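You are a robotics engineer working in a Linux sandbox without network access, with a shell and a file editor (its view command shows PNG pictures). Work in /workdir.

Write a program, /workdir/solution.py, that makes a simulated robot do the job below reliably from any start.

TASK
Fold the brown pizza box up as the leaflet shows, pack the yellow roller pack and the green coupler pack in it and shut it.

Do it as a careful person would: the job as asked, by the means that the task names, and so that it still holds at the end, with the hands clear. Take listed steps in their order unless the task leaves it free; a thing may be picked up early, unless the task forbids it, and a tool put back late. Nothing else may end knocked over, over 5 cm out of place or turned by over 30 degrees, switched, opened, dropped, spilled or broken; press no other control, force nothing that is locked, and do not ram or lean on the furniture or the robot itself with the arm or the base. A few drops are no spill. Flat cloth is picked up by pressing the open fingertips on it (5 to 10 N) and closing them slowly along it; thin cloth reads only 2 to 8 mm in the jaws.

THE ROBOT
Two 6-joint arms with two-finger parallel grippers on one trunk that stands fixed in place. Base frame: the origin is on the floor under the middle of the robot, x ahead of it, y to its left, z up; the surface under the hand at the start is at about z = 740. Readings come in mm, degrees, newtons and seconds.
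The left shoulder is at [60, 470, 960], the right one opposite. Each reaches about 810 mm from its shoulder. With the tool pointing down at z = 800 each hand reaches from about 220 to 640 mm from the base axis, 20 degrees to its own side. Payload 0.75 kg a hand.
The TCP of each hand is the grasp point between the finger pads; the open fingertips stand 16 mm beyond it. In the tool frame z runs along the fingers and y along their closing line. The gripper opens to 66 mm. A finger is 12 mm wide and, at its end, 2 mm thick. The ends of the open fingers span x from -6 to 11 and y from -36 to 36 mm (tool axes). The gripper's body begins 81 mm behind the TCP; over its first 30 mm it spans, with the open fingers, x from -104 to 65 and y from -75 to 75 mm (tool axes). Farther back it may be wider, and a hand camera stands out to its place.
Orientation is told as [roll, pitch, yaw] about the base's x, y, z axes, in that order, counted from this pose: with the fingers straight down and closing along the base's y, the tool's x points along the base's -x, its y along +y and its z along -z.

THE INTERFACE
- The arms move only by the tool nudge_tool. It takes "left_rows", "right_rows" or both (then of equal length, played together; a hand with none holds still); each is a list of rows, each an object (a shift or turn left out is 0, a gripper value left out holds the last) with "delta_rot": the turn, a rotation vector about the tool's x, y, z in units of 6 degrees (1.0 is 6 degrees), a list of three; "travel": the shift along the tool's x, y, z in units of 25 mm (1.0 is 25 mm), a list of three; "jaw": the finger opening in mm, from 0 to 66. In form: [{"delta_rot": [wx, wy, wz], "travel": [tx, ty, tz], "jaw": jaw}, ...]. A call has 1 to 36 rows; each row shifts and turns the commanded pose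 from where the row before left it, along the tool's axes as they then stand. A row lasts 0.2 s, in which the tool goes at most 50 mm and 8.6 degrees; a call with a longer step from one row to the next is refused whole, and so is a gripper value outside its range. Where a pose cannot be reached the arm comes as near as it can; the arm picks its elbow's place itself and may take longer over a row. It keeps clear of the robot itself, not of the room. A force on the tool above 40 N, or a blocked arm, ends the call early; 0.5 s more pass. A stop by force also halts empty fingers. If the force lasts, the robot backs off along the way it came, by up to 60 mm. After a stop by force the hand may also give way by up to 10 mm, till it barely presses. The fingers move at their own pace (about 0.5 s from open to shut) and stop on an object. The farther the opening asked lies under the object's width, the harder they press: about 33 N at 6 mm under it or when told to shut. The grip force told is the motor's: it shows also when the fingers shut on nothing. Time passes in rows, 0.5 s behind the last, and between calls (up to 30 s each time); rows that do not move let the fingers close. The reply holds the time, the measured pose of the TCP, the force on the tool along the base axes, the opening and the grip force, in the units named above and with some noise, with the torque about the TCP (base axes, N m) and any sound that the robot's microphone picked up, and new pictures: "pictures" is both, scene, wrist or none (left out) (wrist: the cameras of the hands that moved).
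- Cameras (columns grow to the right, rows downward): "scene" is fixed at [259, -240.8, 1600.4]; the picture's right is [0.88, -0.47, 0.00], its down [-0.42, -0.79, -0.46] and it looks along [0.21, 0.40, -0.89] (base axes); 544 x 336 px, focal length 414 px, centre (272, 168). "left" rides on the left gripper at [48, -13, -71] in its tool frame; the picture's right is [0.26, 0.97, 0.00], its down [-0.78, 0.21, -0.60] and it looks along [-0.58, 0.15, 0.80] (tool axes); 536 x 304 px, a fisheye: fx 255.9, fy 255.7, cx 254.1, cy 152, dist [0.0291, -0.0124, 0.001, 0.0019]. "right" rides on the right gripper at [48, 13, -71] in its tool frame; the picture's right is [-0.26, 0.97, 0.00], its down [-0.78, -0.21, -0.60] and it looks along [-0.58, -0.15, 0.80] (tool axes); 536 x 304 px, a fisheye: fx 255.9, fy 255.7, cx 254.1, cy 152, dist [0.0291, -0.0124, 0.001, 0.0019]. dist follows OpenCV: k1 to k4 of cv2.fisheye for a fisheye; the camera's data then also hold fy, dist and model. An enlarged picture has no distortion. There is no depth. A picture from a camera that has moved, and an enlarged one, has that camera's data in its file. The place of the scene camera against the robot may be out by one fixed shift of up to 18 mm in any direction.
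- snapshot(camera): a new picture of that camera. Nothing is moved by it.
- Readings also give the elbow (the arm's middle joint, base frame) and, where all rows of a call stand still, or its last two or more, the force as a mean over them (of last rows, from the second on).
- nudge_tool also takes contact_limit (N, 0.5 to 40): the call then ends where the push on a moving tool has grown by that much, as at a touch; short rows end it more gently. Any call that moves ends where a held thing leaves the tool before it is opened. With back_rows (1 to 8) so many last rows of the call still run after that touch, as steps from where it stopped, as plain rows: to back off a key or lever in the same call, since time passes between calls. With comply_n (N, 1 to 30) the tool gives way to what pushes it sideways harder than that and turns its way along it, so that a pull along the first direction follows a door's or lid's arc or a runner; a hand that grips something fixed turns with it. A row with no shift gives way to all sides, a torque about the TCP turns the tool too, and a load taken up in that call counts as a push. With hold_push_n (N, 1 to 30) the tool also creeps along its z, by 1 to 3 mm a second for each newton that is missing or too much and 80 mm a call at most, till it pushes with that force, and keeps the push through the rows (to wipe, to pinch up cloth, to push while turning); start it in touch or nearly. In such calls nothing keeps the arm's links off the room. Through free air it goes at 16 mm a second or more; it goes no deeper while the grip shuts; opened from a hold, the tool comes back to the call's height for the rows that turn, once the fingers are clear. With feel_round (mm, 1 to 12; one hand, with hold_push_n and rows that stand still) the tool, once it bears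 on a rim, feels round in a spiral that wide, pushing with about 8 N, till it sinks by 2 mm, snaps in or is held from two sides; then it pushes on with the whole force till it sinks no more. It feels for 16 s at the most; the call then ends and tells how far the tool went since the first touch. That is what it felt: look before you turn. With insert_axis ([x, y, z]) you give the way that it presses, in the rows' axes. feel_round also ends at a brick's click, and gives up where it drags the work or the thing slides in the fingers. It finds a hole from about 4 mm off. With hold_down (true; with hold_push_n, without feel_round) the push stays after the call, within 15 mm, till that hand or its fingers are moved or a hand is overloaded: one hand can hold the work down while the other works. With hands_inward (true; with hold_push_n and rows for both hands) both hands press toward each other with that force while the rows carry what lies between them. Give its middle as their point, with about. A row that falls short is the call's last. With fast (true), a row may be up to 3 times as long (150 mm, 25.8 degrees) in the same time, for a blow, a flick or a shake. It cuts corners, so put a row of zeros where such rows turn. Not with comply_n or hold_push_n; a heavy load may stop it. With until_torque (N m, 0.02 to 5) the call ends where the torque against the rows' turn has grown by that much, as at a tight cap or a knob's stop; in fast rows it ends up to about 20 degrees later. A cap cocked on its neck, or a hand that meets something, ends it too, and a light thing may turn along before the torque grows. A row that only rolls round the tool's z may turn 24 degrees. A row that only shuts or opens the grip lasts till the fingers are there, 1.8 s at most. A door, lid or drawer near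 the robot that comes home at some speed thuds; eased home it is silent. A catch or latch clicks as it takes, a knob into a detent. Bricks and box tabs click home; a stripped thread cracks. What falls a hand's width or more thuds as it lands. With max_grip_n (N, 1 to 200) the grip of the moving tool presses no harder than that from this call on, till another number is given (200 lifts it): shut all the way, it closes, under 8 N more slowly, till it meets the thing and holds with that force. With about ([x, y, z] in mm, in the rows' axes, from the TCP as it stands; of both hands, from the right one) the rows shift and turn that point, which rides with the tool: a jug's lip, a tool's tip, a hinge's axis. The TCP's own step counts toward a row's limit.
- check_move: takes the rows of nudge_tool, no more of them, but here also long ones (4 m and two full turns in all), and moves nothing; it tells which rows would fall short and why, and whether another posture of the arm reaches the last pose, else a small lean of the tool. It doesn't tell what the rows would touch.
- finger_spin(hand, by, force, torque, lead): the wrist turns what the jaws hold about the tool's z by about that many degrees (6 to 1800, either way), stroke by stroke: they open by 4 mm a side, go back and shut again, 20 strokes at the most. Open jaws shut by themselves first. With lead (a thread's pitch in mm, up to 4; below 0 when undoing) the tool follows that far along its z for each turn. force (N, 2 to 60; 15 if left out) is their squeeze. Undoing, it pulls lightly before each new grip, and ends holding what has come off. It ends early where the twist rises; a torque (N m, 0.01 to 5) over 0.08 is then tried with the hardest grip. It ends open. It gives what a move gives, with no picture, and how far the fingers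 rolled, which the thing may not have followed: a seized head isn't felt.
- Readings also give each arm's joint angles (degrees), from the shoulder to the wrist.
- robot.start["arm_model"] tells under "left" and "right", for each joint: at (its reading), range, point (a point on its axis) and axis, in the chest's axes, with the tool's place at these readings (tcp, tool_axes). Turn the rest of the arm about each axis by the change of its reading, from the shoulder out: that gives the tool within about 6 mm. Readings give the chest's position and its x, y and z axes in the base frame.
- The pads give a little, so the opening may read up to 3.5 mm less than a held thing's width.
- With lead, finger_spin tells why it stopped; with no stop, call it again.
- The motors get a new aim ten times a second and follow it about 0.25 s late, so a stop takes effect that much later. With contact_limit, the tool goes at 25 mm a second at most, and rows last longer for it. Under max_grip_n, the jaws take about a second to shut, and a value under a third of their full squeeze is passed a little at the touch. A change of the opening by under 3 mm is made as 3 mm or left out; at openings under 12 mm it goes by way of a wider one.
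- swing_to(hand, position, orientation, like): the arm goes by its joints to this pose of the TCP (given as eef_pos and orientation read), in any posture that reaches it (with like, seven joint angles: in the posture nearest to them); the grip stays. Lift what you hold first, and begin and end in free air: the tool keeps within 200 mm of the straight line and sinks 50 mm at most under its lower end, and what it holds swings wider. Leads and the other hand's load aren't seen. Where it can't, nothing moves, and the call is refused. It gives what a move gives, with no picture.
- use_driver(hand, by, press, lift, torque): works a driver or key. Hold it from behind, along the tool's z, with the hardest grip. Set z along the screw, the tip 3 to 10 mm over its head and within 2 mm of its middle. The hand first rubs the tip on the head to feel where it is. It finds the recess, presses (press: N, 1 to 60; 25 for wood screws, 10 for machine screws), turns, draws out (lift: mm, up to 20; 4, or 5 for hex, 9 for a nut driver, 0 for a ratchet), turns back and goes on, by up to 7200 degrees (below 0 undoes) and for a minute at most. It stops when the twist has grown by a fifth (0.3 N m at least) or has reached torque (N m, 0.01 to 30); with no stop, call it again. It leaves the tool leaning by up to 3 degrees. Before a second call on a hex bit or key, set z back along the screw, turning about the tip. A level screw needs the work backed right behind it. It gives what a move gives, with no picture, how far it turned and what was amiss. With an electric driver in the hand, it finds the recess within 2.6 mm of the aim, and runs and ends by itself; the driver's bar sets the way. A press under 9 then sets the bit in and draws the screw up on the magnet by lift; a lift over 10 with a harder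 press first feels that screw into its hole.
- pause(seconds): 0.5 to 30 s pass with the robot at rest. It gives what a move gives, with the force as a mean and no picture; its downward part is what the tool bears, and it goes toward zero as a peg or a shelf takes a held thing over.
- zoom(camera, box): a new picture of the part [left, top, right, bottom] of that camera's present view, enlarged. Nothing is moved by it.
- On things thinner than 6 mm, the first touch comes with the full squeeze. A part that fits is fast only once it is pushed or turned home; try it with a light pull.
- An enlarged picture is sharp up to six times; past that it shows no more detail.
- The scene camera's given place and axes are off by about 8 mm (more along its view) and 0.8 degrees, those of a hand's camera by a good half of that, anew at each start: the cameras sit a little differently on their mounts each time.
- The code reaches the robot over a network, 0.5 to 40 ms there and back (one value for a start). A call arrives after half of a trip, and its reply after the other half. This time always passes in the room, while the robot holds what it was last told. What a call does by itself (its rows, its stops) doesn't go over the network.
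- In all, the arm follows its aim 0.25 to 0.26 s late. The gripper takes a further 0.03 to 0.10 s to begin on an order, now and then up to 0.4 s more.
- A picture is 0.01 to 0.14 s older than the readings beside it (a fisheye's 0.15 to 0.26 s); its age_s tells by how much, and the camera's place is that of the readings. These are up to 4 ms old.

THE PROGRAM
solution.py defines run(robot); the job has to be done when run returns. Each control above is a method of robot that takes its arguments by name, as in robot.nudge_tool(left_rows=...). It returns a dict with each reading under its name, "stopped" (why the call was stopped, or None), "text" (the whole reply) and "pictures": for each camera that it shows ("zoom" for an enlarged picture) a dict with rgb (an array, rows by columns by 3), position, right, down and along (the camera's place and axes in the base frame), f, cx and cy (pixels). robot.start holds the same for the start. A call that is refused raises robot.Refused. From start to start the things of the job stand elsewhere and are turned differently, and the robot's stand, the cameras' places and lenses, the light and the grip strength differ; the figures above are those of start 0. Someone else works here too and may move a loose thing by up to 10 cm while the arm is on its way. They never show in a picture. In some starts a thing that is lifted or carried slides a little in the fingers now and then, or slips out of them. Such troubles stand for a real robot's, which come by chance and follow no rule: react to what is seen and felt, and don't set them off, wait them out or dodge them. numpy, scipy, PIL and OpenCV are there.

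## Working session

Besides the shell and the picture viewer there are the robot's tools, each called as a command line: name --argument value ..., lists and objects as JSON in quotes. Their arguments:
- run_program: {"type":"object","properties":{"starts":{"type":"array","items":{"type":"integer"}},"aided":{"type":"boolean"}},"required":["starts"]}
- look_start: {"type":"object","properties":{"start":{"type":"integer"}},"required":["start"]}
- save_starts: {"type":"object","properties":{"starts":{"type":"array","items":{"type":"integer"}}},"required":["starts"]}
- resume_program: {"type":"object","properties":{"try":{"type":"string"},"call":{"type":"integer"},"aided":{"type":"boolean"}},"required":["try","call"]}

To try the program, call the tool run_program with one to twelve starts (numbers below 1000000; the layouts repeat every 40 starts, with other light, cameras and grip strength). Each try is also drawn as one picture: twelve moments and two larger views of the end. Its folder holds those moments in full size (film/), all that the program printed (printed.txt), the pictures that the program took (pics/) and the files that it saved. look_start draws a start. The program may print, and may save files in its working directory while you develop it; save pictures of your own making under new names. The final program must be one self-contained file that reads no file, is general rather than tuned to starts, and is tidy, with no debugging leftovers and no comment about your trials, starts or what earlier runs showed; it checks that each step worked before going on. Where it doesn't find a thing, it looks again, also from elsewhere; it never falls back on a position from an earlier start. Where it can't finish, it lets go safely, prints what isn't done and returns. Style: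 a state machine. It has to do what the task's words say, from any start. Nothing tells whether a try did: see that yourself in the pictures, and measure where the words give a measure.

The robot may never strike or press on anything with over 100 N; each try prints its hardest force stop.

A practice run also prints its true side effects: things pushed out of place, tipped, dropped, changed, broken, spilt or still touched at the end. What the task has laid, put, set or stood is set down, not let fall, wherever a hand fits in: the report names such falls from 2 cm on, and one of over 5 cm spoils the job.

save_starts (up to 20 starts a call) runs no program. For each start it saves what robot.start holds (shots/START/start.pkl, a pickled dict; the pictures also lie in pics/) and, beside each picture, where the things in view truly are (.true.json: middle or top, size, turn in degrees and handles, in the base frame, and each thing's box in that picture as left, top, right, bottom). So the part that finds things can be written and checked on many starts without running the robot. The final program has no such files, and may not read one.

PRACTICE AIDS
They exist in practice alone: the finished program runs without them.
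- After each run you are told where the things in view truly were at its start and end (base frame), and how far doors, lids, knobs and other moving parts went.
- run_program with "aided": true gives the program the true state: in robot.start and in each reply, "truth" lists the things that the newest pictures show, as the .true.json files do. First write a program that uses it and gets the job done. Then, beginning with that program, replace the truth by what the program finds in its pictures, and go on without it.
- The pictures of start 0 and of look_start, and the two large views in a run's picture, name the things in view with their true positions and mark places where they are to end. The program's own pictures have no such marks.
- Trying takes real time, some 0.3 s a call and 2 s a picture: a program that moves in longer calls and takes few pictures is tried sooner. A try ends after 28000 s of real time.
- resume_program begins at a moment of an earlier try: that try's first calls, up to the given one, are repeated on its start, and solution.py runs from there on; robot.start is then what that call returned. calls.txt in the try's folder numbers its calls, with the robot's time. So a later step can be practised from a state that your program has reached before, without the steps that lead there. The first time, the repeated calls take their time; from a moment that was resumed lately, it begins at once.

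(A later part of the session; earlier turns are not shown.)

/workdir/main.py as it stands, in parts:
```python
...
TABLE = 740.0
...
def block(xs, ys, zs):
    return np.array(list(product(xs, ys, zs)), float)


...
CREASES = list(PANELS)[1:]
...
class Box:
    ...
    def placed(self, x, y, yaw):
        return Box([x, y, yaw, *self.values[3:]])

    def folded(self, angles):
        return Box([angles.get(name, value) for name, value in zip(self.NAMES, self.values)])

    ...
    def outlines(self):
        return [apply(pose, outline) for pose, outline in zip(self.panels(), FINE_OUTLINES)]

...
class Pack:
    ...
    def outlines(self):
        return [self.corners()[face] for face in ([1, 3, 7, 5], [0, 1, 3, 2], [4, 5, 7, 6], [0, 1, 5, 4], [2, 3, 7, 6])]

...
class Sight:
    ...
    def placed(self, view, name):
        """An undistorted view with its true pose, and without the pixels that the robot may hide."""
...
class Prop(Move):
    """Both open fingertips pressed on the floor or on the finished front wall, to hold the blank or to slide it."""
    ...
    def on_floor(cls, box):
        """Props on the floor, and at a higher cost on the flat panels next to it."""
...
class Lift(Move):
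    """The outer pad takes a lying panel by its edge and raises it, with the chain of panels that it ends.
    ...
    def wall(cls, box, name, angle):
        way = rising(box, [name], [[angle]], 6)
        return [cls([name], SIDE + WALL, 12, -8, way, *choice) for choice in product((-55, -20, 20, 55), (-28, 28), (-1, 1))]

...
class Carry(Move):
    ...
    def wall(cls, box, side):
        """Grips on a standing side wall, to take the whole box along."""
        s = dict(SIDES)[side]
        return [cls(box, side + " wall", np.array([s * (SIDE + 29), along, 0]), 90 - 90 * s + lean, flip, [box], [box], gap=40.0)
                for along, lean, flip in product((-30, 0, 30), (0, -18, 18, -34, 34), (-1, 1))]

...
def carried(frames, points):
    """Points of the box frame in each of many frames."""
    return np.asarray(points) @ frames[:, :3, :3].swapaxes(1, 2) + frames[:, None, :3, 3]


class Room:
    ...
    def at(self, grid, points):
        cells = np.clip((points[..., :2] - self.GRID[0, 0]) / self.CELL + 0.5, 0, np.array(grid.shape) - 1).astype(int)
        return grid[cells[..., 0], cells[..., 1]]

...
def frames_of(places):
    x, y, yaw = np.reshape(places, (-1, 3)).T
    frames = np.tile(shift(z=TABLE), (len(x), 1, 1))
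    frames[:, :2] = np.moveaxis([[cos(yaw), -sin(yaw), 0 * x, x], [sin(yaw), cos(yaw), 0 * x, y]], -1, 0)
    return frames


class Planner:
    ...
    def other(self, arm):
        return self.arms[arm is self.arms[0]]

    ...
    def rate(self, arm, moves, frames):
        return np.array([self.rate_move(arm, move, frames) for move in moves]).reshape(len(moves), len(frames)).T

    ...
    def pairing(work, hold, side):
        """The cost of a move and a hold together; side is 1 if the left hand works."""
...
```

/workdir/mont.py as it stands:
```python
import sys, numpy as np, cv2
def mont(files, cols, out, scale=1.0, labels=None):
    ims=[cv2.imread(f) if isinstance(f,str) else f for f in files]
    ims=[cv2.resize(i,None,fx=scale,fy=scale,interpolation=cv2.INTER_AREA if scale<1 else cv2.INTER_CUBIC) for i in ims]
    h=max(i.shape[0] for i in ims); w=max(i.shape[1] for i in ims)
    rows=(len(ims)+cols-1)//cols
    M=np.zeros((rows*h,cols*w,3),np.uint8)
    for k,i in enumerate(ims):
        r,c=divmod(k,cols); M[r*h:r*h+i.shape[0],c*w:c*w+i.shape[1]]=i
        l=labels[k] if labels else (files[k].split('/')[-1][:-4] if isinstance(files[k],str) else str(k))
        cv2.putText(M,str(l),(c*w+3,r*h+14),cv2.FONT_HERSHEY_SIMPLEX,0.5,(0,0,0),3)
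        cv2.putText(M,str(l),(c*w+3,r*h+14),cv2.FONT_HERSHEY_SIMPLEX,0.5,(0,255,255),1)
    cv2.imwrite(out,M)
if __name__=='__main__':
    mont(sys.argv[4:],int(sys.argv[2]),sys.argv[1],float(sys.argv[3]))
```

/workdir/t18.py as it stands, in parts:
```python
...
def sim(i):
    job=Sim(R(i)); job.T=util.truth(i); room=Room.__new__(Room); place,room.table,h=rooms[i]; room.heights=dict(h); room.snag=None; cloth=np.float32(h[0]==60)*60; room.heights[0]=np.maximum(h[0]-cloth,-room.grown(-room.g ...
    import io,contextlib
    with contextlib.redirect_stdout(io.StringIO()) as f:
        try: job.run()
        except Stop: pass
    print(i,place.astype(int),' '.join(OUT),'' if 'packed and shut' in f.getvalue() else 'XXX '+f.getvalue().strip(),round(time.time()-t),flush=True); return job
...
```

```bash
cd /workdir; cmp solution.py sol_113.py && echo same; cat chk.py; python3 chk.py 113; for d in runs/113_start*; do echo $d $(cat $d/printed.txt | tr '\n' '|' | cut -c1-200); done
```

```text
same
"""for each start of a run: the box after packing, and at the end"""
import sys,glob,json,cv2,numpy as np
ims=[]
for r in sorted(glob.glob(f'runs/{sys.argv[1]}_start*'),key=lambda s:int(s.split('start')[1])):
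    fs=sorted(glob.glob(r+'/pics/*.png'),key=lambda s:int(s.split('/')[-1].split('_')[0]))
    P=lambda f: json.load(open(f[:-3]+'json'))['position']; p=P([f for f in fs if 'scene' in f][0]); scene=[k for k,f in enumerate(fs) if 'zoom' in f and P(f)==p]
    hand=max(k for k,f in enumerate(fs) if f.endswith(('right.png','left.png')))
    a=cv2.imread(fs[min([k for k in scene if k>hand]+[scene[-1]])]); b=cv2.imread(fs[scene[-1]])
    im=np.hstack([cv2.resize(x,(250,154),interpolation=cv2.INTER_AREA) for x in (a,b)]); cv2.putText(im,r.split('start')[1],(3,16),0,0.6,(0,0,255),2); ims.append(im)
ims+=[ims[0]*0]*(-len(ims)%3)
cv2.imwrite('view/m.png',np.vstack([np.hstack(ims[i:i+3]) for i in range(0,len(ims),3)]))
runs/113_start124 While folding the lid's wings and flap: the jaws missed the flap|The box is folded, packed and shut.|
runs/113_start125 The box is folded, packed and shut.|
runs/113_start126 The box is folded, packed and shut.|
runs/113_start127 The box is folded, packed and shut.|
runs/113_start128 The box is folded, packed and shut.|
runs/113_start129 The box is folded, packed and shut.|
runs/113_start130 The box is folded, packed and shut.|
runs/113_start131 The box is folded, packed and shut.|
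runs/113_start132 The box is folded, packed and shut.|
runs/113_start133 The box is folded, packed and shut.|
runs/113_start134 The box is folded, packed and shut.|
runs/113_start135 While raising the side walls and their ears: left hand out of reach, approached as far as the arm can: row 3 (row 3: the arm would meet the robot's body; short by 6.0 mm and 0.0 degrees)|The box is fo
```

View /workdir/view/m.png

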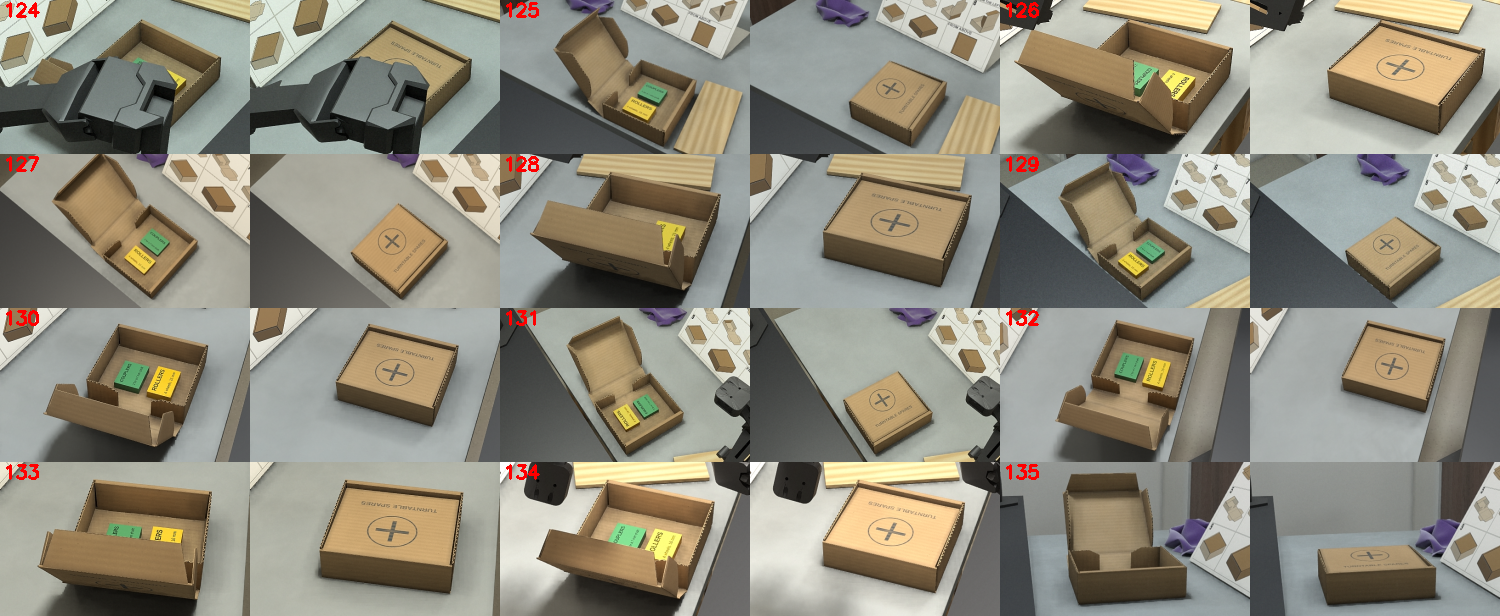

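```bash
cd /workdir; for s in 135 124 128; do ls runs/113_start$s/pics/*.png | grep -E "(right|left)\.png" | sort -t/ -k4 -n | tail -1; done > /tmp/l.txt; cat /tmp/l.txt; python3 mont.py view/m2.png 3 0.9 $(cat /tmp/l.txt)
```

```text
runs/113_start135/pics/889_right.png
runs/113_start124/pics/1258_right.png
runs/113_start128/pics/852_right.png
```

View /workdir/view/m2.png

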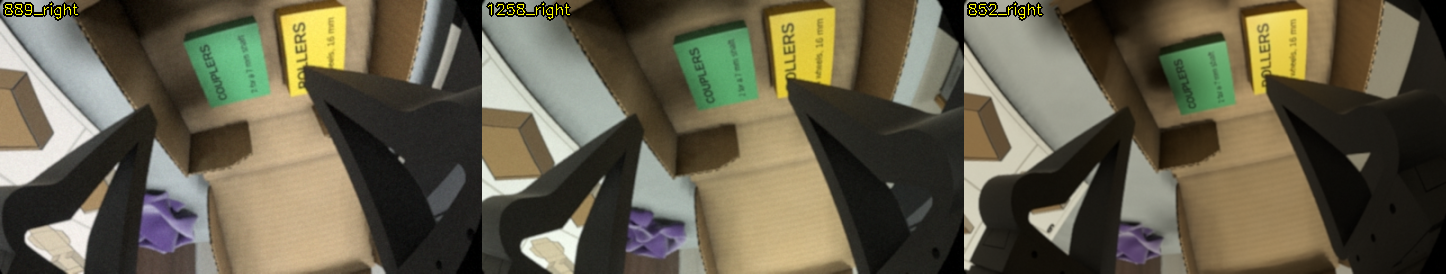

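```bash
cd /workdir; sed -n 1,40p solution.py; grep -n -i -E "start [0-9]|trial|earlier run|debug|TODO|layout|practice" solution.py; grep -n "print(" solution.py; grep -n "^import\|^from" solution.py
```

```text
"""Fold a pizza box from its flat blank, pack two packs in it and shut the lid.

Units are mm, degrees and newtons; poses are 4 x 4 matrices. The box frame lies on the table under the
middle of the box's floor, with x toward the far side wall and y toward the lid.
"""
import re
from collections import Counter
from contextlib import suppress
from functools import cached_property
from itertools import product

import cv2
import numpy as np
from scipy.optimize import least_squares
from scipy.spatial import ConvexHull
from scipy.spatial.transform import Rotation

RAD = np.pi / 180
TABLE = 740.0
X, Y, Z = np.eye(3)


class Failure(Exception):
    """Something that ends an attempt at a step."""


# ---------------------------------------------------------------- geometry

def sin(angle):
    return np.sin(angle * RAD)


def cos(angle):
    return np.cos(angle * RAD)


def unit(v):
    return v / (np.linalg.norm(v, axis=-1, keepdims=True) + 1e-12)


747:            trials = [values + np.eye(len(values))[k] * step * spreads[k] * fineness
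749:            values = max(trials, key=score)
2336:                print("Not done:", ", ".join(self.STAGES[stage:]))
2341:                print(f"While {self.STAGES[stage]}: {trouble}")
2343:        print("The box is folded, packed and shut.")
6:import re
7:from collections import Counter
8:from contextlib import suppress
9:from functools import cached_property
10:from itertools import product
12:import cv2
13:import numpy as np
14:from scipy.optimize import least_squares
15:from scipy.spatial import ConvexHull
16:from scipy.spatial.transform import Rotation
```

```bash
cd /workdir; cat runs/095_start65/printed.txt | cut -c1-200 | head -20; cat t18.py; cat src/g_room.py; sed -n 1,104p src/h_plan.py; ls runs | grep -E "start(25|65|105)$"
```

```text
While raising the side walls and their ears: the hands cannot reach it
While raising the side walls and their ears: the hands cannot reach it
While raising the side walls and their ears: the hands cannot reach it
While raising the side walls and their ears: the hands cannot reach it
While raising the side walls and their ears: the hands cannot reach it
While raising the side walls and their ears: the hands cannot reach it
While raising the side walls and their ears: the hands cannot reach it
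Not done: raising the side walls and their ears, rolling the front wall over, folding the lid's wings and flap, packing the packs, shutting the lid
"""the whole plan, offline"""
from lab import *
import lab, util
rooms=pickle.load(open('rooms.pkl','rb')); OUT=[]; JAM=int(os.environ.get('JAM',0))
def nt(tag,job,*a):
    if tag=='plan': nt.cost=a[0][0]
M.note=nt
class R:
    Refused=KeyError
    def __init__(s,i): s.start=util.start(i)
class Sim(Job):
    def relocate(s,place):
        arm,move,places=s.planner.shifting(s.box,place); t=[v for k,v in s.T.items() if 'board' in k]+[dict(centre=(0,-900),yaw=0,size=(1,1))]; t=t[0]
        low=s.box.folded({n:max(0,s.box[n]) for n in CREASES}).cloud; low=low[low[:,2]<11]
        P=carried(frames_of(np.linspace(places[0],places[-1],40)),low); q=abs(apply(invert(frame_at(*t['centre'][:2],t['yaw'])),P)[...,:2])-np.array(t['size'][:2])/2
        d=(np.linalg.norm(np.maximum(q,0),axis=-1)+np.minimum(q.max(-1),0)).min()
        if d<6: OUT.append(f'**{d:.0f}**')
        s.box=s.box.placed(*places[-1]+np.random.randn(3)*((4,4,2.5) if isinstance(move,Prop) else (2,2,1)))
        OUT.append(('slide' if isinstance(move,Prop) else '')+str(tuple(places[-1].round().astype(int).tolist())).replace(' ',''))
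    def hover(s,arm,move): return True
    def step(s,works,holds,act,creases=()):
        arm,work,hold=s.arrange(works,holds); s.box=work.outcome(s.box) if not isinstance(work,Curl) else Curl.locked(s.box); s.link.clicks+=isinstance(work,Curl); OUT.append(f"{abbr(work.creases[0])}:{arm.name[0]}{nt.cost:.0f}")
        if isinstance(work,Carry) and 'ear' in work.creases[0]: s.box=s.box.folded({work.creases[0]:83})
        if JAM and isinstance(work,Lift) and work.creases==BACK_CHAIN: s.box=s.box.folded({"back":6,"lid":17})
    def stow(s,name):
        t=s.T[name]; pack=Pack(name,(*t['centre'][:2],(t['yaw']+90)%180-90,749)); arm,puts=s.planner.fetching(s.box,pack); s.arrange(puts,[],[arm]); s.packed.append(name); OUT.append(f"{name[0]}:{arm.name[0]}{nt.cost:.0f}")
    def seat_tabs(s): s.arrange([Prop.on_wall(s.box,*c) for c in product((0,12,24),(-1,1))],[]); s.seated=True; OUT.append(f'seat{nt.cost:.0f}')
    def recover(s): raise Stop
def sim(i):
    job=Sim(R(i)); job.T=util.truth(i); room=Room.__new__(Room); place,room.table,h=rooms[i]; room.heights=dict(h); room.snag=None; cloth=np.float32(h[0]==60)*60; room.heights[0]=np.maximum(h[0]-cloth,-room.grown(-room.grown(cloth,10),25)); job.box=Box().placed(*place); job.planner=Planner(job.arms,room); OUT.clear(); t=time.time(); np.random.seed(i)
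    import io,contextlib
    with contextlib.redirect_stdout(io.StringIO()) as f:
        try: job.run()
        except Stop: pass
    print(i,place.astype(int),' '.join(OUT),'' if 'packed and shut' in f.getvalue() else 'XXX '+f.getvalue().strip(),round(time.time()-t),flush=True); return job
if __name__=='__main__':
    for i in map(int,sys.argv[1:]): sim(i)


# ---------------------------------------------------------------- the room

def carried(frames, points):
    """Points of the box frame in each of many frames."""
    return np.asarray(points) @ frames[:, :3, :3].swapaxes(1, 2) + frames[:, None, :3, 3]


class Room:
    """Where the table is and how high things stand on it, on a grid, as the hands' cameras saw it."""

    CELL, CLOTH = 5.0, 60.0
    GRID = np.moveaxis(np.mgrid[140:860:CELL, -600:760:CELL], 0, -1)
    LEAFLET_WIDTH, LEAFLET_TOP, LEAFLET_LEAN = 420.0, 275.0, 24.0

    def __init__(self, box, views):
        x, y = np.moveaxis(self.GRID, -1, 0)
        card = np.zeros(x.shape, np.uint8)
        for outline in box.outlines():
            cv2.fillPoly(card, [np.round((outline[:, 1::-1] - self.GRID[0, 0, ::-1]) / self.CELL).astype(np.int32)], 1)
        bare = self.grown(card, 10) == 0
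        colour = self.mosaic(views, bare & (self.grown(card, 60) > 0))
        red, green, blue = np.moveaxis(colour / colour.max(axis=-1, keepdims=True), -1, 0)
        warmth, purple = red - blue, (red + blue) / 2 - green
        things = cv2.morphologyEx(np.uint8(bare & (np.hypot(warmth, purple) > 0.2)), cv2.MORPH_OPEN, np.ones((3, 3)))
        clear = bare & (self.grown(things, 10) == 0)
        floor = np.ma.masked_array((warmth > 0.05) | (colour.max(axis=-1) < 0.4), ~clear)
        near = x[:36, 0][floor[:36, 80:210].mean(axis=1).filled(0) > 0.5].max(initial=LEDGE)
        left = y[0, 200:][floor[28:60, 200:].mean(axis=0).filled(0) > 0.5].min(initial=y.max())
        self.table = (x > near + 10) & (y < left - 10)
        cloth = cv2.morphologyEx(np.float32(self.table * (purple > 0.12) * self.CLOTH), cv2.MORPH_OPEN, np.ones((3, 3)))
        self.snag = self.find_snag(card, cloth > 0)
        solid = np.float32(np.maximum(things * self.table * (purple <= 0.12) * 28, self.leaflet(colour.min(axis=-1), clear)))
        self.heights = {margin: self.grown(np.maximum(solid, cloth), margin) for margin in (5, 20)}
        self.heights[0] = np.maximum(solid, -self.grown(-self.grown(cloth, 10), 25))

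    def grown(self, grid, margin):
        size = 2 * round(margin / self.CELL) + 1
        return cv2.dilate(grid, cv2.getStructuringElement(cv2.MORPH_ELLIPSE, (size, size)))

    def find_snag(self, card, cloth):
        """Where the cloth reaches farthest onto the card, and the middle of it near there; None if they lie apart."""
        outside, inside = (cv2.distanceTransform(part, cv2.DIST_L2, 5) * self.CELL for part in (1 - card, card))
        cells, gaps = self.GRID[cloth], (outside - inside)[cloth]
        if gaps.min(initial=np.inf) > 7.5:
            return None
        tips = cells[gaps < gaps.min() + 4]
        end = tips[np.linalg.norm(tips - cells.mean(axis=0), axis=1).argmax()]
        return np.array([end, cells[np.linalg.norm(cells - end, axis=1) < 40].mean(axis=0)])

    def mosaic(self, views, grey):
        """The table's plane in the median colours of all views, each balanced so that some cells are a grey of 1."""
        plane, layers = np.dstack([self.GRID, np.full(grey.shape, TABLE)]), []
        for view in views:
            pixels, local = view.project(plane), unit(apply(invert(view.pose), plane))
            seen = (sample(view.usable, pixels) > 0.99) & (local[..., 2] > 0.3)
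            if (seen & grey).sum() > 200:
                colour = sample(view.rgb, pixels) + 2
                layers.append(np.ma.masked_array(colour / np.median(colour[seen & grey], axis=0), np.dstack([~seen] * 3)))
        return np.ma.median(np.ma.stack(layers), axis=0).filled(1.0).astype(np.float32)

    def leaflet(self, whiteness, clear):
        """The heights of the leaflet, which leans back from the best line between grey table and white paper."""
        rise = np.clip((np.roll(whiteness, -2, axis=0) - np.roll(whiteness, 2, axis=0)) / 0.25, -0.5, 1)
        rise = np.float32(rise * np.roll(clear, 2, axis=0) * np.roll(clear, -2, axis=0) * (np.roll(whiteness, -2, axis=0) > 1))
        feet, along = np.mgrid[420:800:2.5, -400:600:self.CELL]
        best = (0.25,)
        for slant in np.arange(-24, 24.1, 1):
            points = np.dstack([feet - along * sin(slant), along * cos(slant)])
            line = sample(rise, ((points - self.GRID[0, 0]) / self.CELL + 0.5)[..., ::-1])
            score = cv2.blur(line, (int(self.LEAFLET_WIDTH / self.CELL), 3), borderType=cv2.BORDER_CONSTANT)
            at = np.unravel_index(score.argmax(), score.shape)
            best = max(best, (score[at], slant, *points[at]))
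        if len(best) == 1:
            return 0
        behind, aside = np.moveaxis((self.GRID - best[2:]) @ turn(Z, best[1])[:2, :2], -1, 0)
        heights = np.minimum(8 + behind * cos(self.LEAFLET_LEAN) / sin(self.LEAFLET_LEAN), self.LEAFLET_TOP)
        return heights * (behind > 0) * (abs(aside) < self.LEAFLET_WIDTH / 2 + 20)

    def at(self, grid, points):
        cells = np.clip((points[..., :2] - self.GRID[0, 0]) / self.CELL + 0.5, 0, np.array(grid.shape) - 1).astype(int)
        return grid[cells[..., 0], cells[..., 1]]

    def hits(self, points, margin):
        """How many of each set of points come within a margin of something."""
        x, z = points[..., 0], points[..., 2] - TABLE
        ledge = (x < LEDGE + margin) & (z > 10) & (z < LEDGE_TOP + margin)
        return (ledge | (np.maximum(z, 1) < self.at(self.heights[margin], points))).sum(axis=-1)

    def crowding(self, points):
        """A cost for each set of points, for coming near something."""
        costs = 12.0 * (self.hits(points, 20) > 0)
        for margin, cost in ((5, 37.0), (0, np.inf)):
            near = np.flatnonzero(costs)
            costs[near[self.hits(points[near], margin) > 0]] = cost
        return costs


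# ---------------------------------------------------------------- planning

def frames_of(places):
    x, y, yaw = np.reshape(places, (-1, 3)).T
    frames = np.tile(shift(z=TABLE), (len(x), 1, 1))
    frames[:, :2] = np.moveaxis([[cos(yaw), -sin(yaw), 0 * x, x], [sin(yaw), cos(yaw), 0 * x, y]], -1, 0)
    return frames


class Planner:
    """Chooses where the box is to lie for a step, which hand works and how, and how the other hand holds the box."""

    COARSE = block(np.arange(270, 501, 12), np.arange(0, 271, 18), np.arange(-36, 37, 9))
    FINE = block(np.arange(270, 501, 6), np.arange(-27, 271, 9), np.arange(-45, 46, 4.5))

    def __init__(self, arms, room):
        self.arms, self.room = arms, room

    def other(self, arm):
        return self.arms[arm is self.arms[0]]

    def rate_move(self, arm, move, frames):
        """The cost of a move for an arm, with the box in each of some frames."""
        costs = arm.strain(frames[:, None] @ move.poses) + move.cost
        able = np.flatnonzero(np.isfinite(costs))
        if len(able):
            costs += move.crowding
        if len(able) and np.isfinite(move.crowding):
            costs[able] += self.room.crowding(carried(frames[able], move.points[move.points[:, 2] < 280]))
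            if len(move.footing):
                costs[~self.room.at(self.room.table, carried(frames, move.footing)).all(axis=1)] = np.inf
        return np.max([costs] + [self.rate_move(arm, later, frames) for later in move.later], axis=0)

    def rate(self, arm, moves, frames):
        return np.array([self.rate_move(arm, move, frames) for move in moves]).reshape(len(moves), len(frames)).T

    @staticmethod
    def pairing(work, hold, side):
        """The cost of a move and a hold together; side is 1 if the left hand works."""
        pose, gap, _ = hold.keys[-1]
        wrists = work.poses[:, :3, 3] - HAND * work.poses[:, :3, 2]
        crossing = (side * (wrists - apply(pose, -HAND * Z))[:, 1]).min()
        if crossing < 20:
            return np.inf
        points = apply(invert(pose), np.vstack([work.points] + [
            shape.cloud[np.isin(FACE_OWNER, work.touches)][::3] for _, _, shape in work.checks[2:]]))
        apart = min(from_body(points).min(), from_fingers(points, gap).min())
        lever = abs(np.cross(work.pushes[0] - hold.spot, work.pushes[1])[2]) if work.pushes else 0.0
        return max(0, 35 - apart) + max(0, 120 - crossing) / 8 + lever / 8 if apart > 12 and lever < 125 else np.inf

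    def places(self, box, grid):
        """Where the box may be taken in a straight line, cheapest first, and the cost of taking it there."""
        def hits(places, margin):
            parts = np.array_split(np.reshape(places, (-1, 3)), 20)
            return np.concatenate([self.room.hits(carried(frames_of(part), outline), margin) for part in parts])

        outline = box.folded({name: max(0, box[name]) for name in CREASES}).skeleton
        places = grid[self.room.at(self.room.table, carried(frames_of(grid), FINE_OUTLINES[0][::3])).all(axis=1)]
        places, shares = places[hits(places, 0) == 0], np.linspace(0.1, 0.9, 9)
        for share in shares:
            places = places[hits(box.place + share * (places - box.place), 0) <= hits(box.place, 0)]
        grazing = np.mean([hits(box.place + share * (places - box.place), 5) > 0 for share in shares], axis=0)
        costs = (10 + np.linalg.norm((places - box.place) * (1, 1, 3), axis=1) / 20 + abs(places[:, 2]) / 12 + 20 * grazing
                 + np.minimum(self.room.crowding(carried(frames_of(places), box.skeleton[::2])), 50) / 2)
        order = np.argsort(costs)
        return np.vstack([box.place, places[order]]), np.r_[abs(box["yaw"]) / 12, costs[order]]

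    def plan(self, box, works, holds, patience=0.0, arms=None):
        """The best place (None for the present one), arm, move and hold; patience favours the present place."""
        best, pairs = (np.inf,), {}
        for grid in (self.COARSE, self.FINE):
            places, detours = self.places(box, grid)
            detours[1:] += patience + 200 * (self.room.snag is not None)
            for chunk, arm in product(np.split(np.arange(len(places)), range(1, len(places), 200)), arms or self.arms):
                if len(chunk) and detours[chunk[0]] < best[0]:
                    best = self.improve(best, arm, works, holds, places[chunk], detours[chunk], pairs)
            if best[0] < 65:
                break
        note("plan", box, best)
        if not np.isfinite(best[0]):
            raise Failure("the hands cannot reach it")
        return (None if np.allclose(best[1], box.place) else best[1], *best[2:])

    def improve(self, best, arm, works, holds, places, detours, pairs):
        """The better of a plan and the best one for an arm at some places."""
        frames = frames_of(places)
        work_costs = self.rate(arm, works, frames) + detours[:, None]
        hopeful = work_costs.min(axis=1) < best[0]
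        if not hopeful.any():
            return best
        hold_costs = self.rate(self.other(arm), holds, frames[hopeful]) if holds else np.zeros((hopeful.sum(), 1))
        totals = work_costs[hopeful, :, None] + hold_costs[:, None, :]
        bounds = totals.min(axis=0)
        for w, h in zip(*np.unravel_index(np.argsort(bounds, axis=None), bounds.shape)):
            if bounds[w, h] >= best[0]:
                break
            if (arm, w, h) not in pairs:
                pairs[arm, w, h] = self.pairing(works[w], holds[h], -arm.side) if holds else 0.0
            if bounds[w, h] + pairs[arm, w, h] < best[0]:
                place = places[hopeful][totals[:, w, h].argmin()]
                best = (bounds[w, h] + pairs[arm, w, h], place, arm, works[w], holds[h] if holds else None)
        return best
066_start25
095_start65
```

View /workdir/runs/095_start65/film.png

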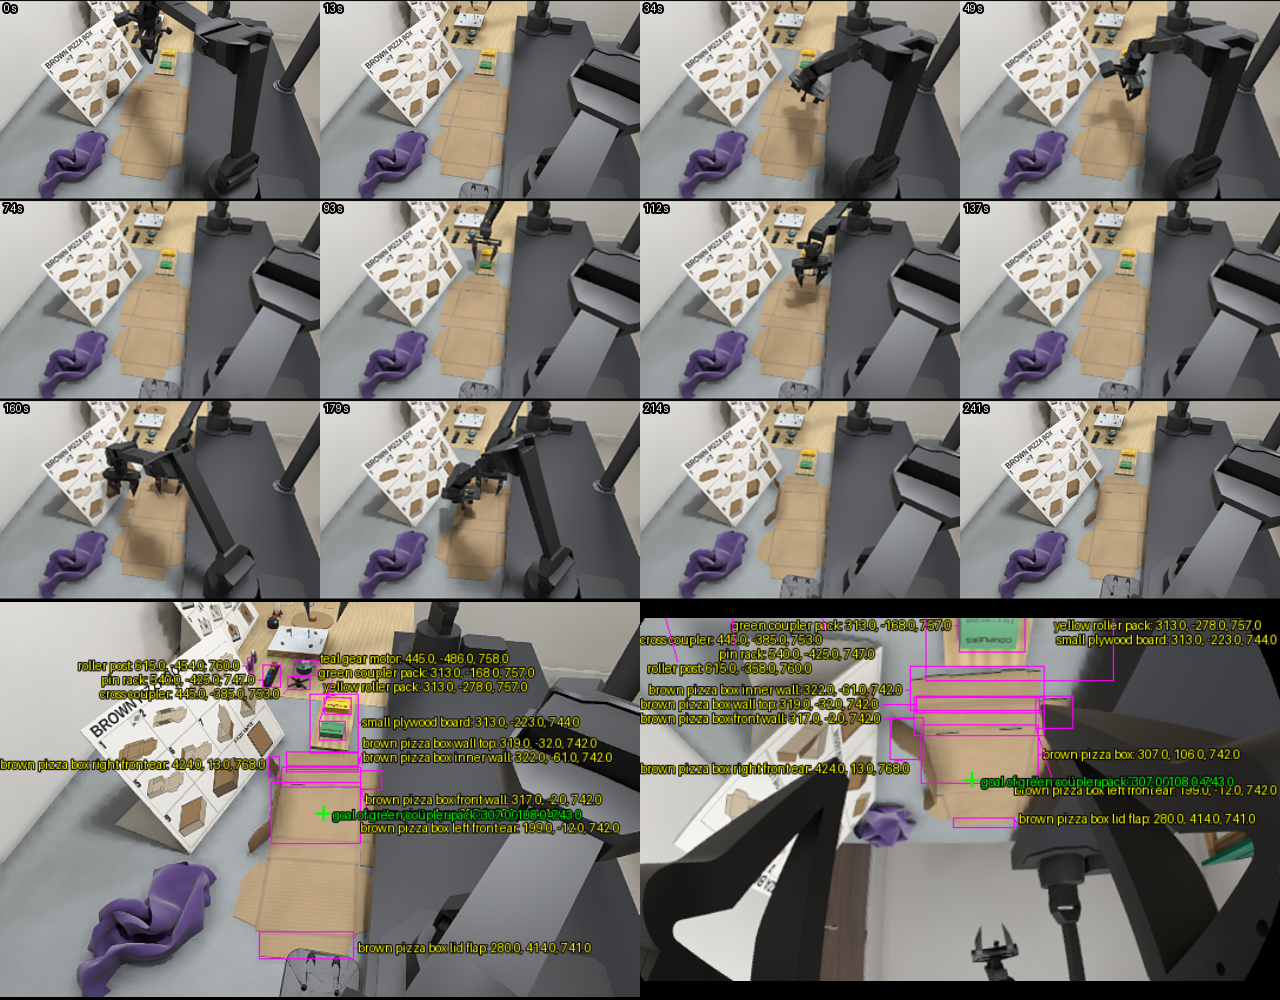

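```bash
cd /workdir; grep -n "^class Lift" -A88 src/f_moves.py; cat > t30.py <<'E'
from t18 import *
job=sim(25)
box=job.box; pl=job.planner; room=pl.room
print(box.place,{k:round(box[k]) for k in CREASES if box[k]})
pickle.dump((box.values,),open('/tmp/b25.pkl','wb'))
img=np.dstack([np.uint8(np.clip(room.heights[0]*3,0,255)),np.uint8(np.clip(room.heights[5]*3,0,255)),np.uint8(~room.table)*120])
img=cv2.resize(img,None,fx=5,fy=5,interpolation=cv2.INTER_NEAREST)
for o in box.outlines():
    cv2.polylines(img,[np.round((o[:,1::-1]-room.GRID[0,0,::-1])+2.5).astype(np.int32)],True,(255,255,255))
cv2.imwrite('view/m2.png',img[:600,250:1300][::-1,::-1])
for k,v in job.T.items():
    if 'pizza' not in k and k not in CREASES: print(k,v['centre'],v['size'],v['yaw'])
E
python3 t30.py
```

```text
198:class Lift(Move):
199-    """The outer pad takes a lying panel by its edge and raises it, with the chain of panels that it ends.
200-
201-    With one corner of the fingertip pressed against the edge, the finger rocks over onto its other corner.
202-    That lifts the edge by a few millimetres, enough for the second corner to turn in under it.
203-    """
204-
205-    ROLL, YAW = -8.0, 10.0
206-
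207-    def __init__(self, chain, edge, depth, roll, way, along, rock, flip, keep=1.0):
208-        outward = PANELS[chain[-1]][1]
209-        axis = np.cross(outward, Z)
210-        self.flip, self.touches, self.creases = flip, chain, chain
211-
212-        def attitude(lean, yaw, roll=self.ROLL):
213-            heading = np.arctan2(-outward[0], outward[1]) / RAD + 90 * (1 - flip)
214-            return turn(Z, yaw) @ turn(axis, roll) @ turn(outward, lean) @ turn(Z, heading) @ DOWN
215-
216-        def under_edge(box):
217-            """The fingertip's place, the last panel's slope, the tool's roll and the way that the edge goes."""
218-            slope = sum(box[name] for name in chain)
219-            corner = apply(box.local[chain[-1]], edge * outward + along * abs(axis) - Z * CARD / 2)
220-            rolled = np.interp(max(slope, 0.6 * corner[2]), (10, 35), (self.ROLL, roll))
221-            pad = max(slope, 85 + rolled)
222-            under = max(np.interp(slope, (0, 40, 77), (4, min(depth, 9), depth)), 0 if self.lying else 14)
223-            point = corner - under * (cos(pad) * outward + sin(pad) * Z)
224-            point[2] = max(point[2], 0 if self.lying else 2)
225-            return point, slope, rolled, unit(np.cross(axis, corner - PANELS[chain[0]][2] * outward))
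226-
227-        self.lying = apply(way[0].local[chain[-1]], edge * outward)[2] < 13
228-        start, _, rolled, _ = under_edge(way[0])
229-        self.outward, self.pushes = outward, (start, outward)
230-        yaw = self.YAW * np.sign(rock)
231-        if self.lying:
232-            start[2] = 0
233-            self.footing = [start - 2 * outward, start + 14 * outward]
234-            down = standing(start + 7 * outward, attitude(0, yaw), flip * OPEN / 2)
235-            self.rocking = [standing(start + height * Z, attitude(*turns), flip * OPEN / 2) for height, *turns in
236-                            ((0, 0, yaw), (0, rock / 2, yaw), (0, rock, yaw), (0, rock, -yaw / 2), (6, rock, -yaw / 2))]
237-        else:
238-            down = standing(start + 12 * outward, attitude(keep * rock, 0, rolled), flip * OPEN / 2)
239-        keys = [(shift(*10 * outward + 60 * Z) @ down, OPEN, way[0]), (down, OPEN, way[0])]
240-        self.forces, self.onward = [0 * Z, 0 * Z], [Z, Z]
241-        for box in way:
242-            point, slope, rolled, onward = under_edge(box)
243-            if self.lying and point[2] < 7:
244-                continue
245-            gap = np.interp(slope, (25, 75), (OPEN, max(30, depth + 12)))
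246-            early = np.interp(point[2], (10, 35), (1, 0)) if self.lying and slope < 90 else 0.0
247-            turned = attitude(rock * (keep + early * (1 - keep)), -early * yaw / 2, rolled)
248-            keys.append((standing(point, turned, flip * gap / 2), gap, box))
249-            needed = CREASE_MOMENT / (edge - PANELS[chain[0]][2]) * min(1.0, box[chain[0]] / 14)
250-            hugging = max(np.interp(point[2], (8, 20, 45), (9, 4, 0)) * (slope < 90), np.interp(slope, (20, 55), (5, 0)))
251-            self.forces.append(needed * onward + hugging * np.cross(axis, onward))
252-            self.onward.append(onward)
253-        super().__init__(keys)
254-
255-    def outcome(self, box):
256-        """The ears of a side wall meet the flat card on the way, and are bent outward."""
257-        ears = [name for name in CREASES if PANELS[name][0] == self.creases[-1] and name.endswith("ear")]
258-        return super().outcome(box).folded(dict.fromkeys(ears, -35))
259-
260-    @classmethod
261-    def wall(cls, box, name, angle):
262-        way = rising(box, [name], [[angle]], 6)
263-        return [cls([name], SIDE + WALL, 12, -8, way, *choice) for choice in product((-55, -20, 20, 55), (-28, 28), (-1, 1))]
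264-
265-    @classmethod
266-    def front(cls, box):
267-        way = rising(box, FRONT_CHAIN, [(14, 12, 11), (30, 17, 13), (95, 17, 13)], 6)
268-        return [cls(FRONT_CHAIN, INNER_EDGE, 4, -25, way, *choice)
269-                for choice in product((-15, 15), (-28, 28), (-1, 1), (0, 0.4))]
270-
271-    @classmethod
272-    def lid(cls, box, depth):
273-        way = rising(box, BACK_CHAIN, [(8, 7, 1), (17, 14, 3), (90, 15, 3), (90, 35, 3)], 3)
274-        return [cls(BACK_CHAIN, FLAP + FLAP_LENGTH, depth, -20, way, *choice)
275-                for choice in product((-35, 0, 35), (-28, 28), (-1, 1), (0, 0.6))]
276-
277-
278-class Curl(Move):
279-    """The inner finger wipes the inner wall over and down, while the outer one keeps the front wall upright.
280-
281-    Where the two walls make a hook already, the outer finger raises the front wall first.
282-    """
283-
284-    touches = creases = FRONT_CHAIN
285-
286-    def __init__(self, way, lean, flip):
25 [315 102   0] FW:l19 XXX While raising the side walls and their ears: the hands cannot reach it 6
[315. 102.   0.] {'far wall': 93, 'far front ear': -35, 'far back ear': -35}
yellow roller pack [313.0, -278.0, 757.0] [70.0, 46.0, 17.0] 0.0
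green coupler pack [313.0, -168.0, 757.0] [62.0, 50.0, 16.0] 0.0
box leaflet [580.0, 38.0, 873.0] [420.0, 193.0, 265.0] -104.0
small plywood board [313.0, -223.0, 744.0] [100.0, 240.0, 9.0] 0.0
```

View /workdir/view/m2.png

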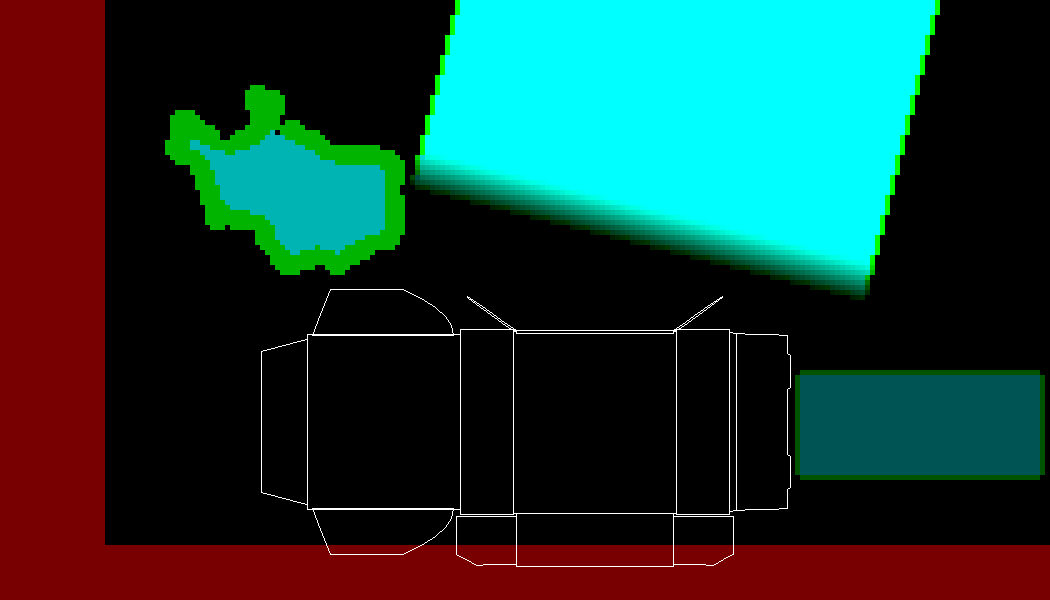

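```bash
cd /workdir; cat >> t30.py <<'E'
works=Lift.wall(box,'near wall',156); holds=Prop.on_floor(box)
grid=block(np.arange(300,480,4),np.arange(40,260,8),np.arange(-30,31,3))
fr=frames_of(grid)
outline=box.folded({n:max(0,box[n]) for n in CREASES}).skeleton
P=carried(fr,outline)
cloth=np.float32(rooms[25][2][0]==60)
dist=cv2.distanceTransform(np.uint8(cloth),cv2.DIST_L2,5)*5
solid=np.where(cloth>0,0,rooms[25][2][0])
deep=room.at(dist,P).max(axis=1)
hit=(np.maximum(P[...,2]-TABLE,1)<room.at(solid,P)).sum(1)
ok=np.flatnonzero((hit==0)&(deep<60))
print(len(ok))
for arm in pl.arms:
    c=pl.rate(arm,works,fr[ok]); h=pl.rate(pl.other(arm),holds,fr[ok])
    pair=np.array([[pl.pairing(w,hh,-arm.side) for hh in holds] for w in works])
    tot=(c[:,:,None]+h[:,None,:]+pair).min(axis=(1,2))
    good=np.flatnonzero(np.isfinite(tot))
    print(arm.name,len(good),np.isfinite(c.min(1)).sum())
    for k in good[np.argsort(deep[ok][good]+tot[good]/10)][:12]: print(grid[ok][k],deep[ok][k],round(tot[k]))
E
python3 t30.py
```

```text
25 [315 102   0] FW:l19 XXX While raising the side walls and their ears: the hands cannot reach it 7
[315. 102.   0.] {'far wall': 93, 'far front ear': -35, 'far back ear': -35}
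yellow roller pack [313.0, -278.0, 757.0] [70.0, 46.0, 17.0] 0.0
green coupler pack [313.0, -168.0, 757.0] [62.0, 50.0, 16.0] 0.0
box leaflet [580.0, 38.0, 873.0] [420.0, 193.0, 265.0] -104.0
small plywood board [313.0, -223.0, 744.0] [100.0, 240.0, 9.0] 0.0
8284
left 429 1009
[428. 248. -30.] 17.9845 53
[420. 232. -27.] 20.984499 49
[416. 240. -30.] 20.984499 51
[420. 240. -30.] 20.984499 52
[424. 248. -30.] 20.984499 53
[428. 256. -30.] 20.0 66
[428. 240. -27.] 20.984499 58
[424. 232. -27.] 21.968998 50
[424. 256. -30.] 21.968998 54
[420. 240. -27.] 21.968998 55
[424. 240. -27.] 21.968998 57
[436. 256. -27.] 20.984499 67
right 0 0
```

```bash
cd /workdir; cat >> t30.py <<'E'
arm=pl.arms[0]
c=pl.rate(arm,works,fr[ok]); h=pl.rate(pl.other(arm),holds,fr[ok])
pair=np.array([[pl.pairing(w,hh,-arm.side) for hh in holds] for w in works])
tot=(c[:,:,None]+h[:,None,:]+pair).min(axis=(1,2))
cells=room.GRID[cloth>0]
def push(place):
    b=box.placed(*place); m=np.zeros(cloth.shape,np.uint8)
    for o in b.outlines(): cv2.fillPoly(m,[np.round((o[:,1::-1]-room.GRID[0,0,::-1])/5).astype(np.int32)],1)
    return (cv2.distanceTransform(m,cv2.DIST_L2,5)*5)[cloth>0].max()
for name,t in (('both',tot),('work only',c.min(1))):
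    good=np.flatnonzero(np.isfinite(t)); p=np.array([push(g) for g in grid[ok][good]])
    print(name)
    for k in np.argsort(p)[:8]: print(grid[ok][good][k],p[k],round(t[good][k]))
# without any room
room.heights={m:0*v for m,v in room.heights.items()}
g2=block(np.arange(300,480,4),np.arange(40,200,16),np.arange(-30,31,6)); f2=frames_of(g2)
c=pl.rate(arm,works,f2); h=pl.rate(pl.other(arm),holds,f2); tot=(c[:,:,None]+h[:,None,:]+pair).min(axis=(1,2))
for yaw in range(-30,31,6): print(yaw,[int(g2[(g2[:,2]==yaw)&(g2[:,1]==y)&np.isfinite(tot),0].min(initial=999)) for y in range(40,200,16)])
E
python3 t30.py | tail -32
```

```text
[424. 240. -27.] 21.968998 57
[436. 256. -27.] 20.984499 67
right 0 0
both
[404. 248.  -3.] 52.984497 138
[404. 256.  -6.] 53.953495 146
[404. 240.  -3.] 55.999992 132
[408. 240.  -3.] 56.968994 159
[408. 248.  -3.] 56.968994 140
[408. 256.  -6.] 57.937996 135
[404. 248.  -6.] 58.937996 140
[408. 232.  -3.] 61.922493 153
work only
[372. 256.  15.] 0.0 53
[380. 248.   9.] 5.0 55
[380. 240.   9.] 5.0 54
[380. 232.   9.] 5.0 53
[380. 256.   9.] 5.0 56
[376. 248.  12.] 5.0 53
[376. 240.  12.] 5.0 53
[376. 256.  12.] 5.0 54
-30 [364, 364, 364, 364, 364, 368, 368, 368, 372, 380]
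-24 [372, 372, 376, 384, 392, 396, 400, 400, 400, 400]
-18 [412, 416, 416, 416, 416, 416, 416, 416, 416, 416]
-12 [448, 448, 412, 412, 412, 412, 412, 412, 412, 412]
-6 [464, 476, 999, 404, 404, 404, 404, 404, 404, 404]
0 [468, 999, 999, 999, 404, 396, 396, 396, 396, 416]
6 [452, 476, 999, 999, 999, 388, 388, 440, 999, 999]
12 [404, 440, 476, 999, 999, 999, 999, 999, 999, 999]
18 [380, 408, 436, 460, 999, 999, 999, 999, 999, 999]
24 [376, 376, 404, 440, 464, 999, 999, 999, 999, 999]
30 [364, 364, 364, 372, 432, 999, 999, 999, 999, 999]
```

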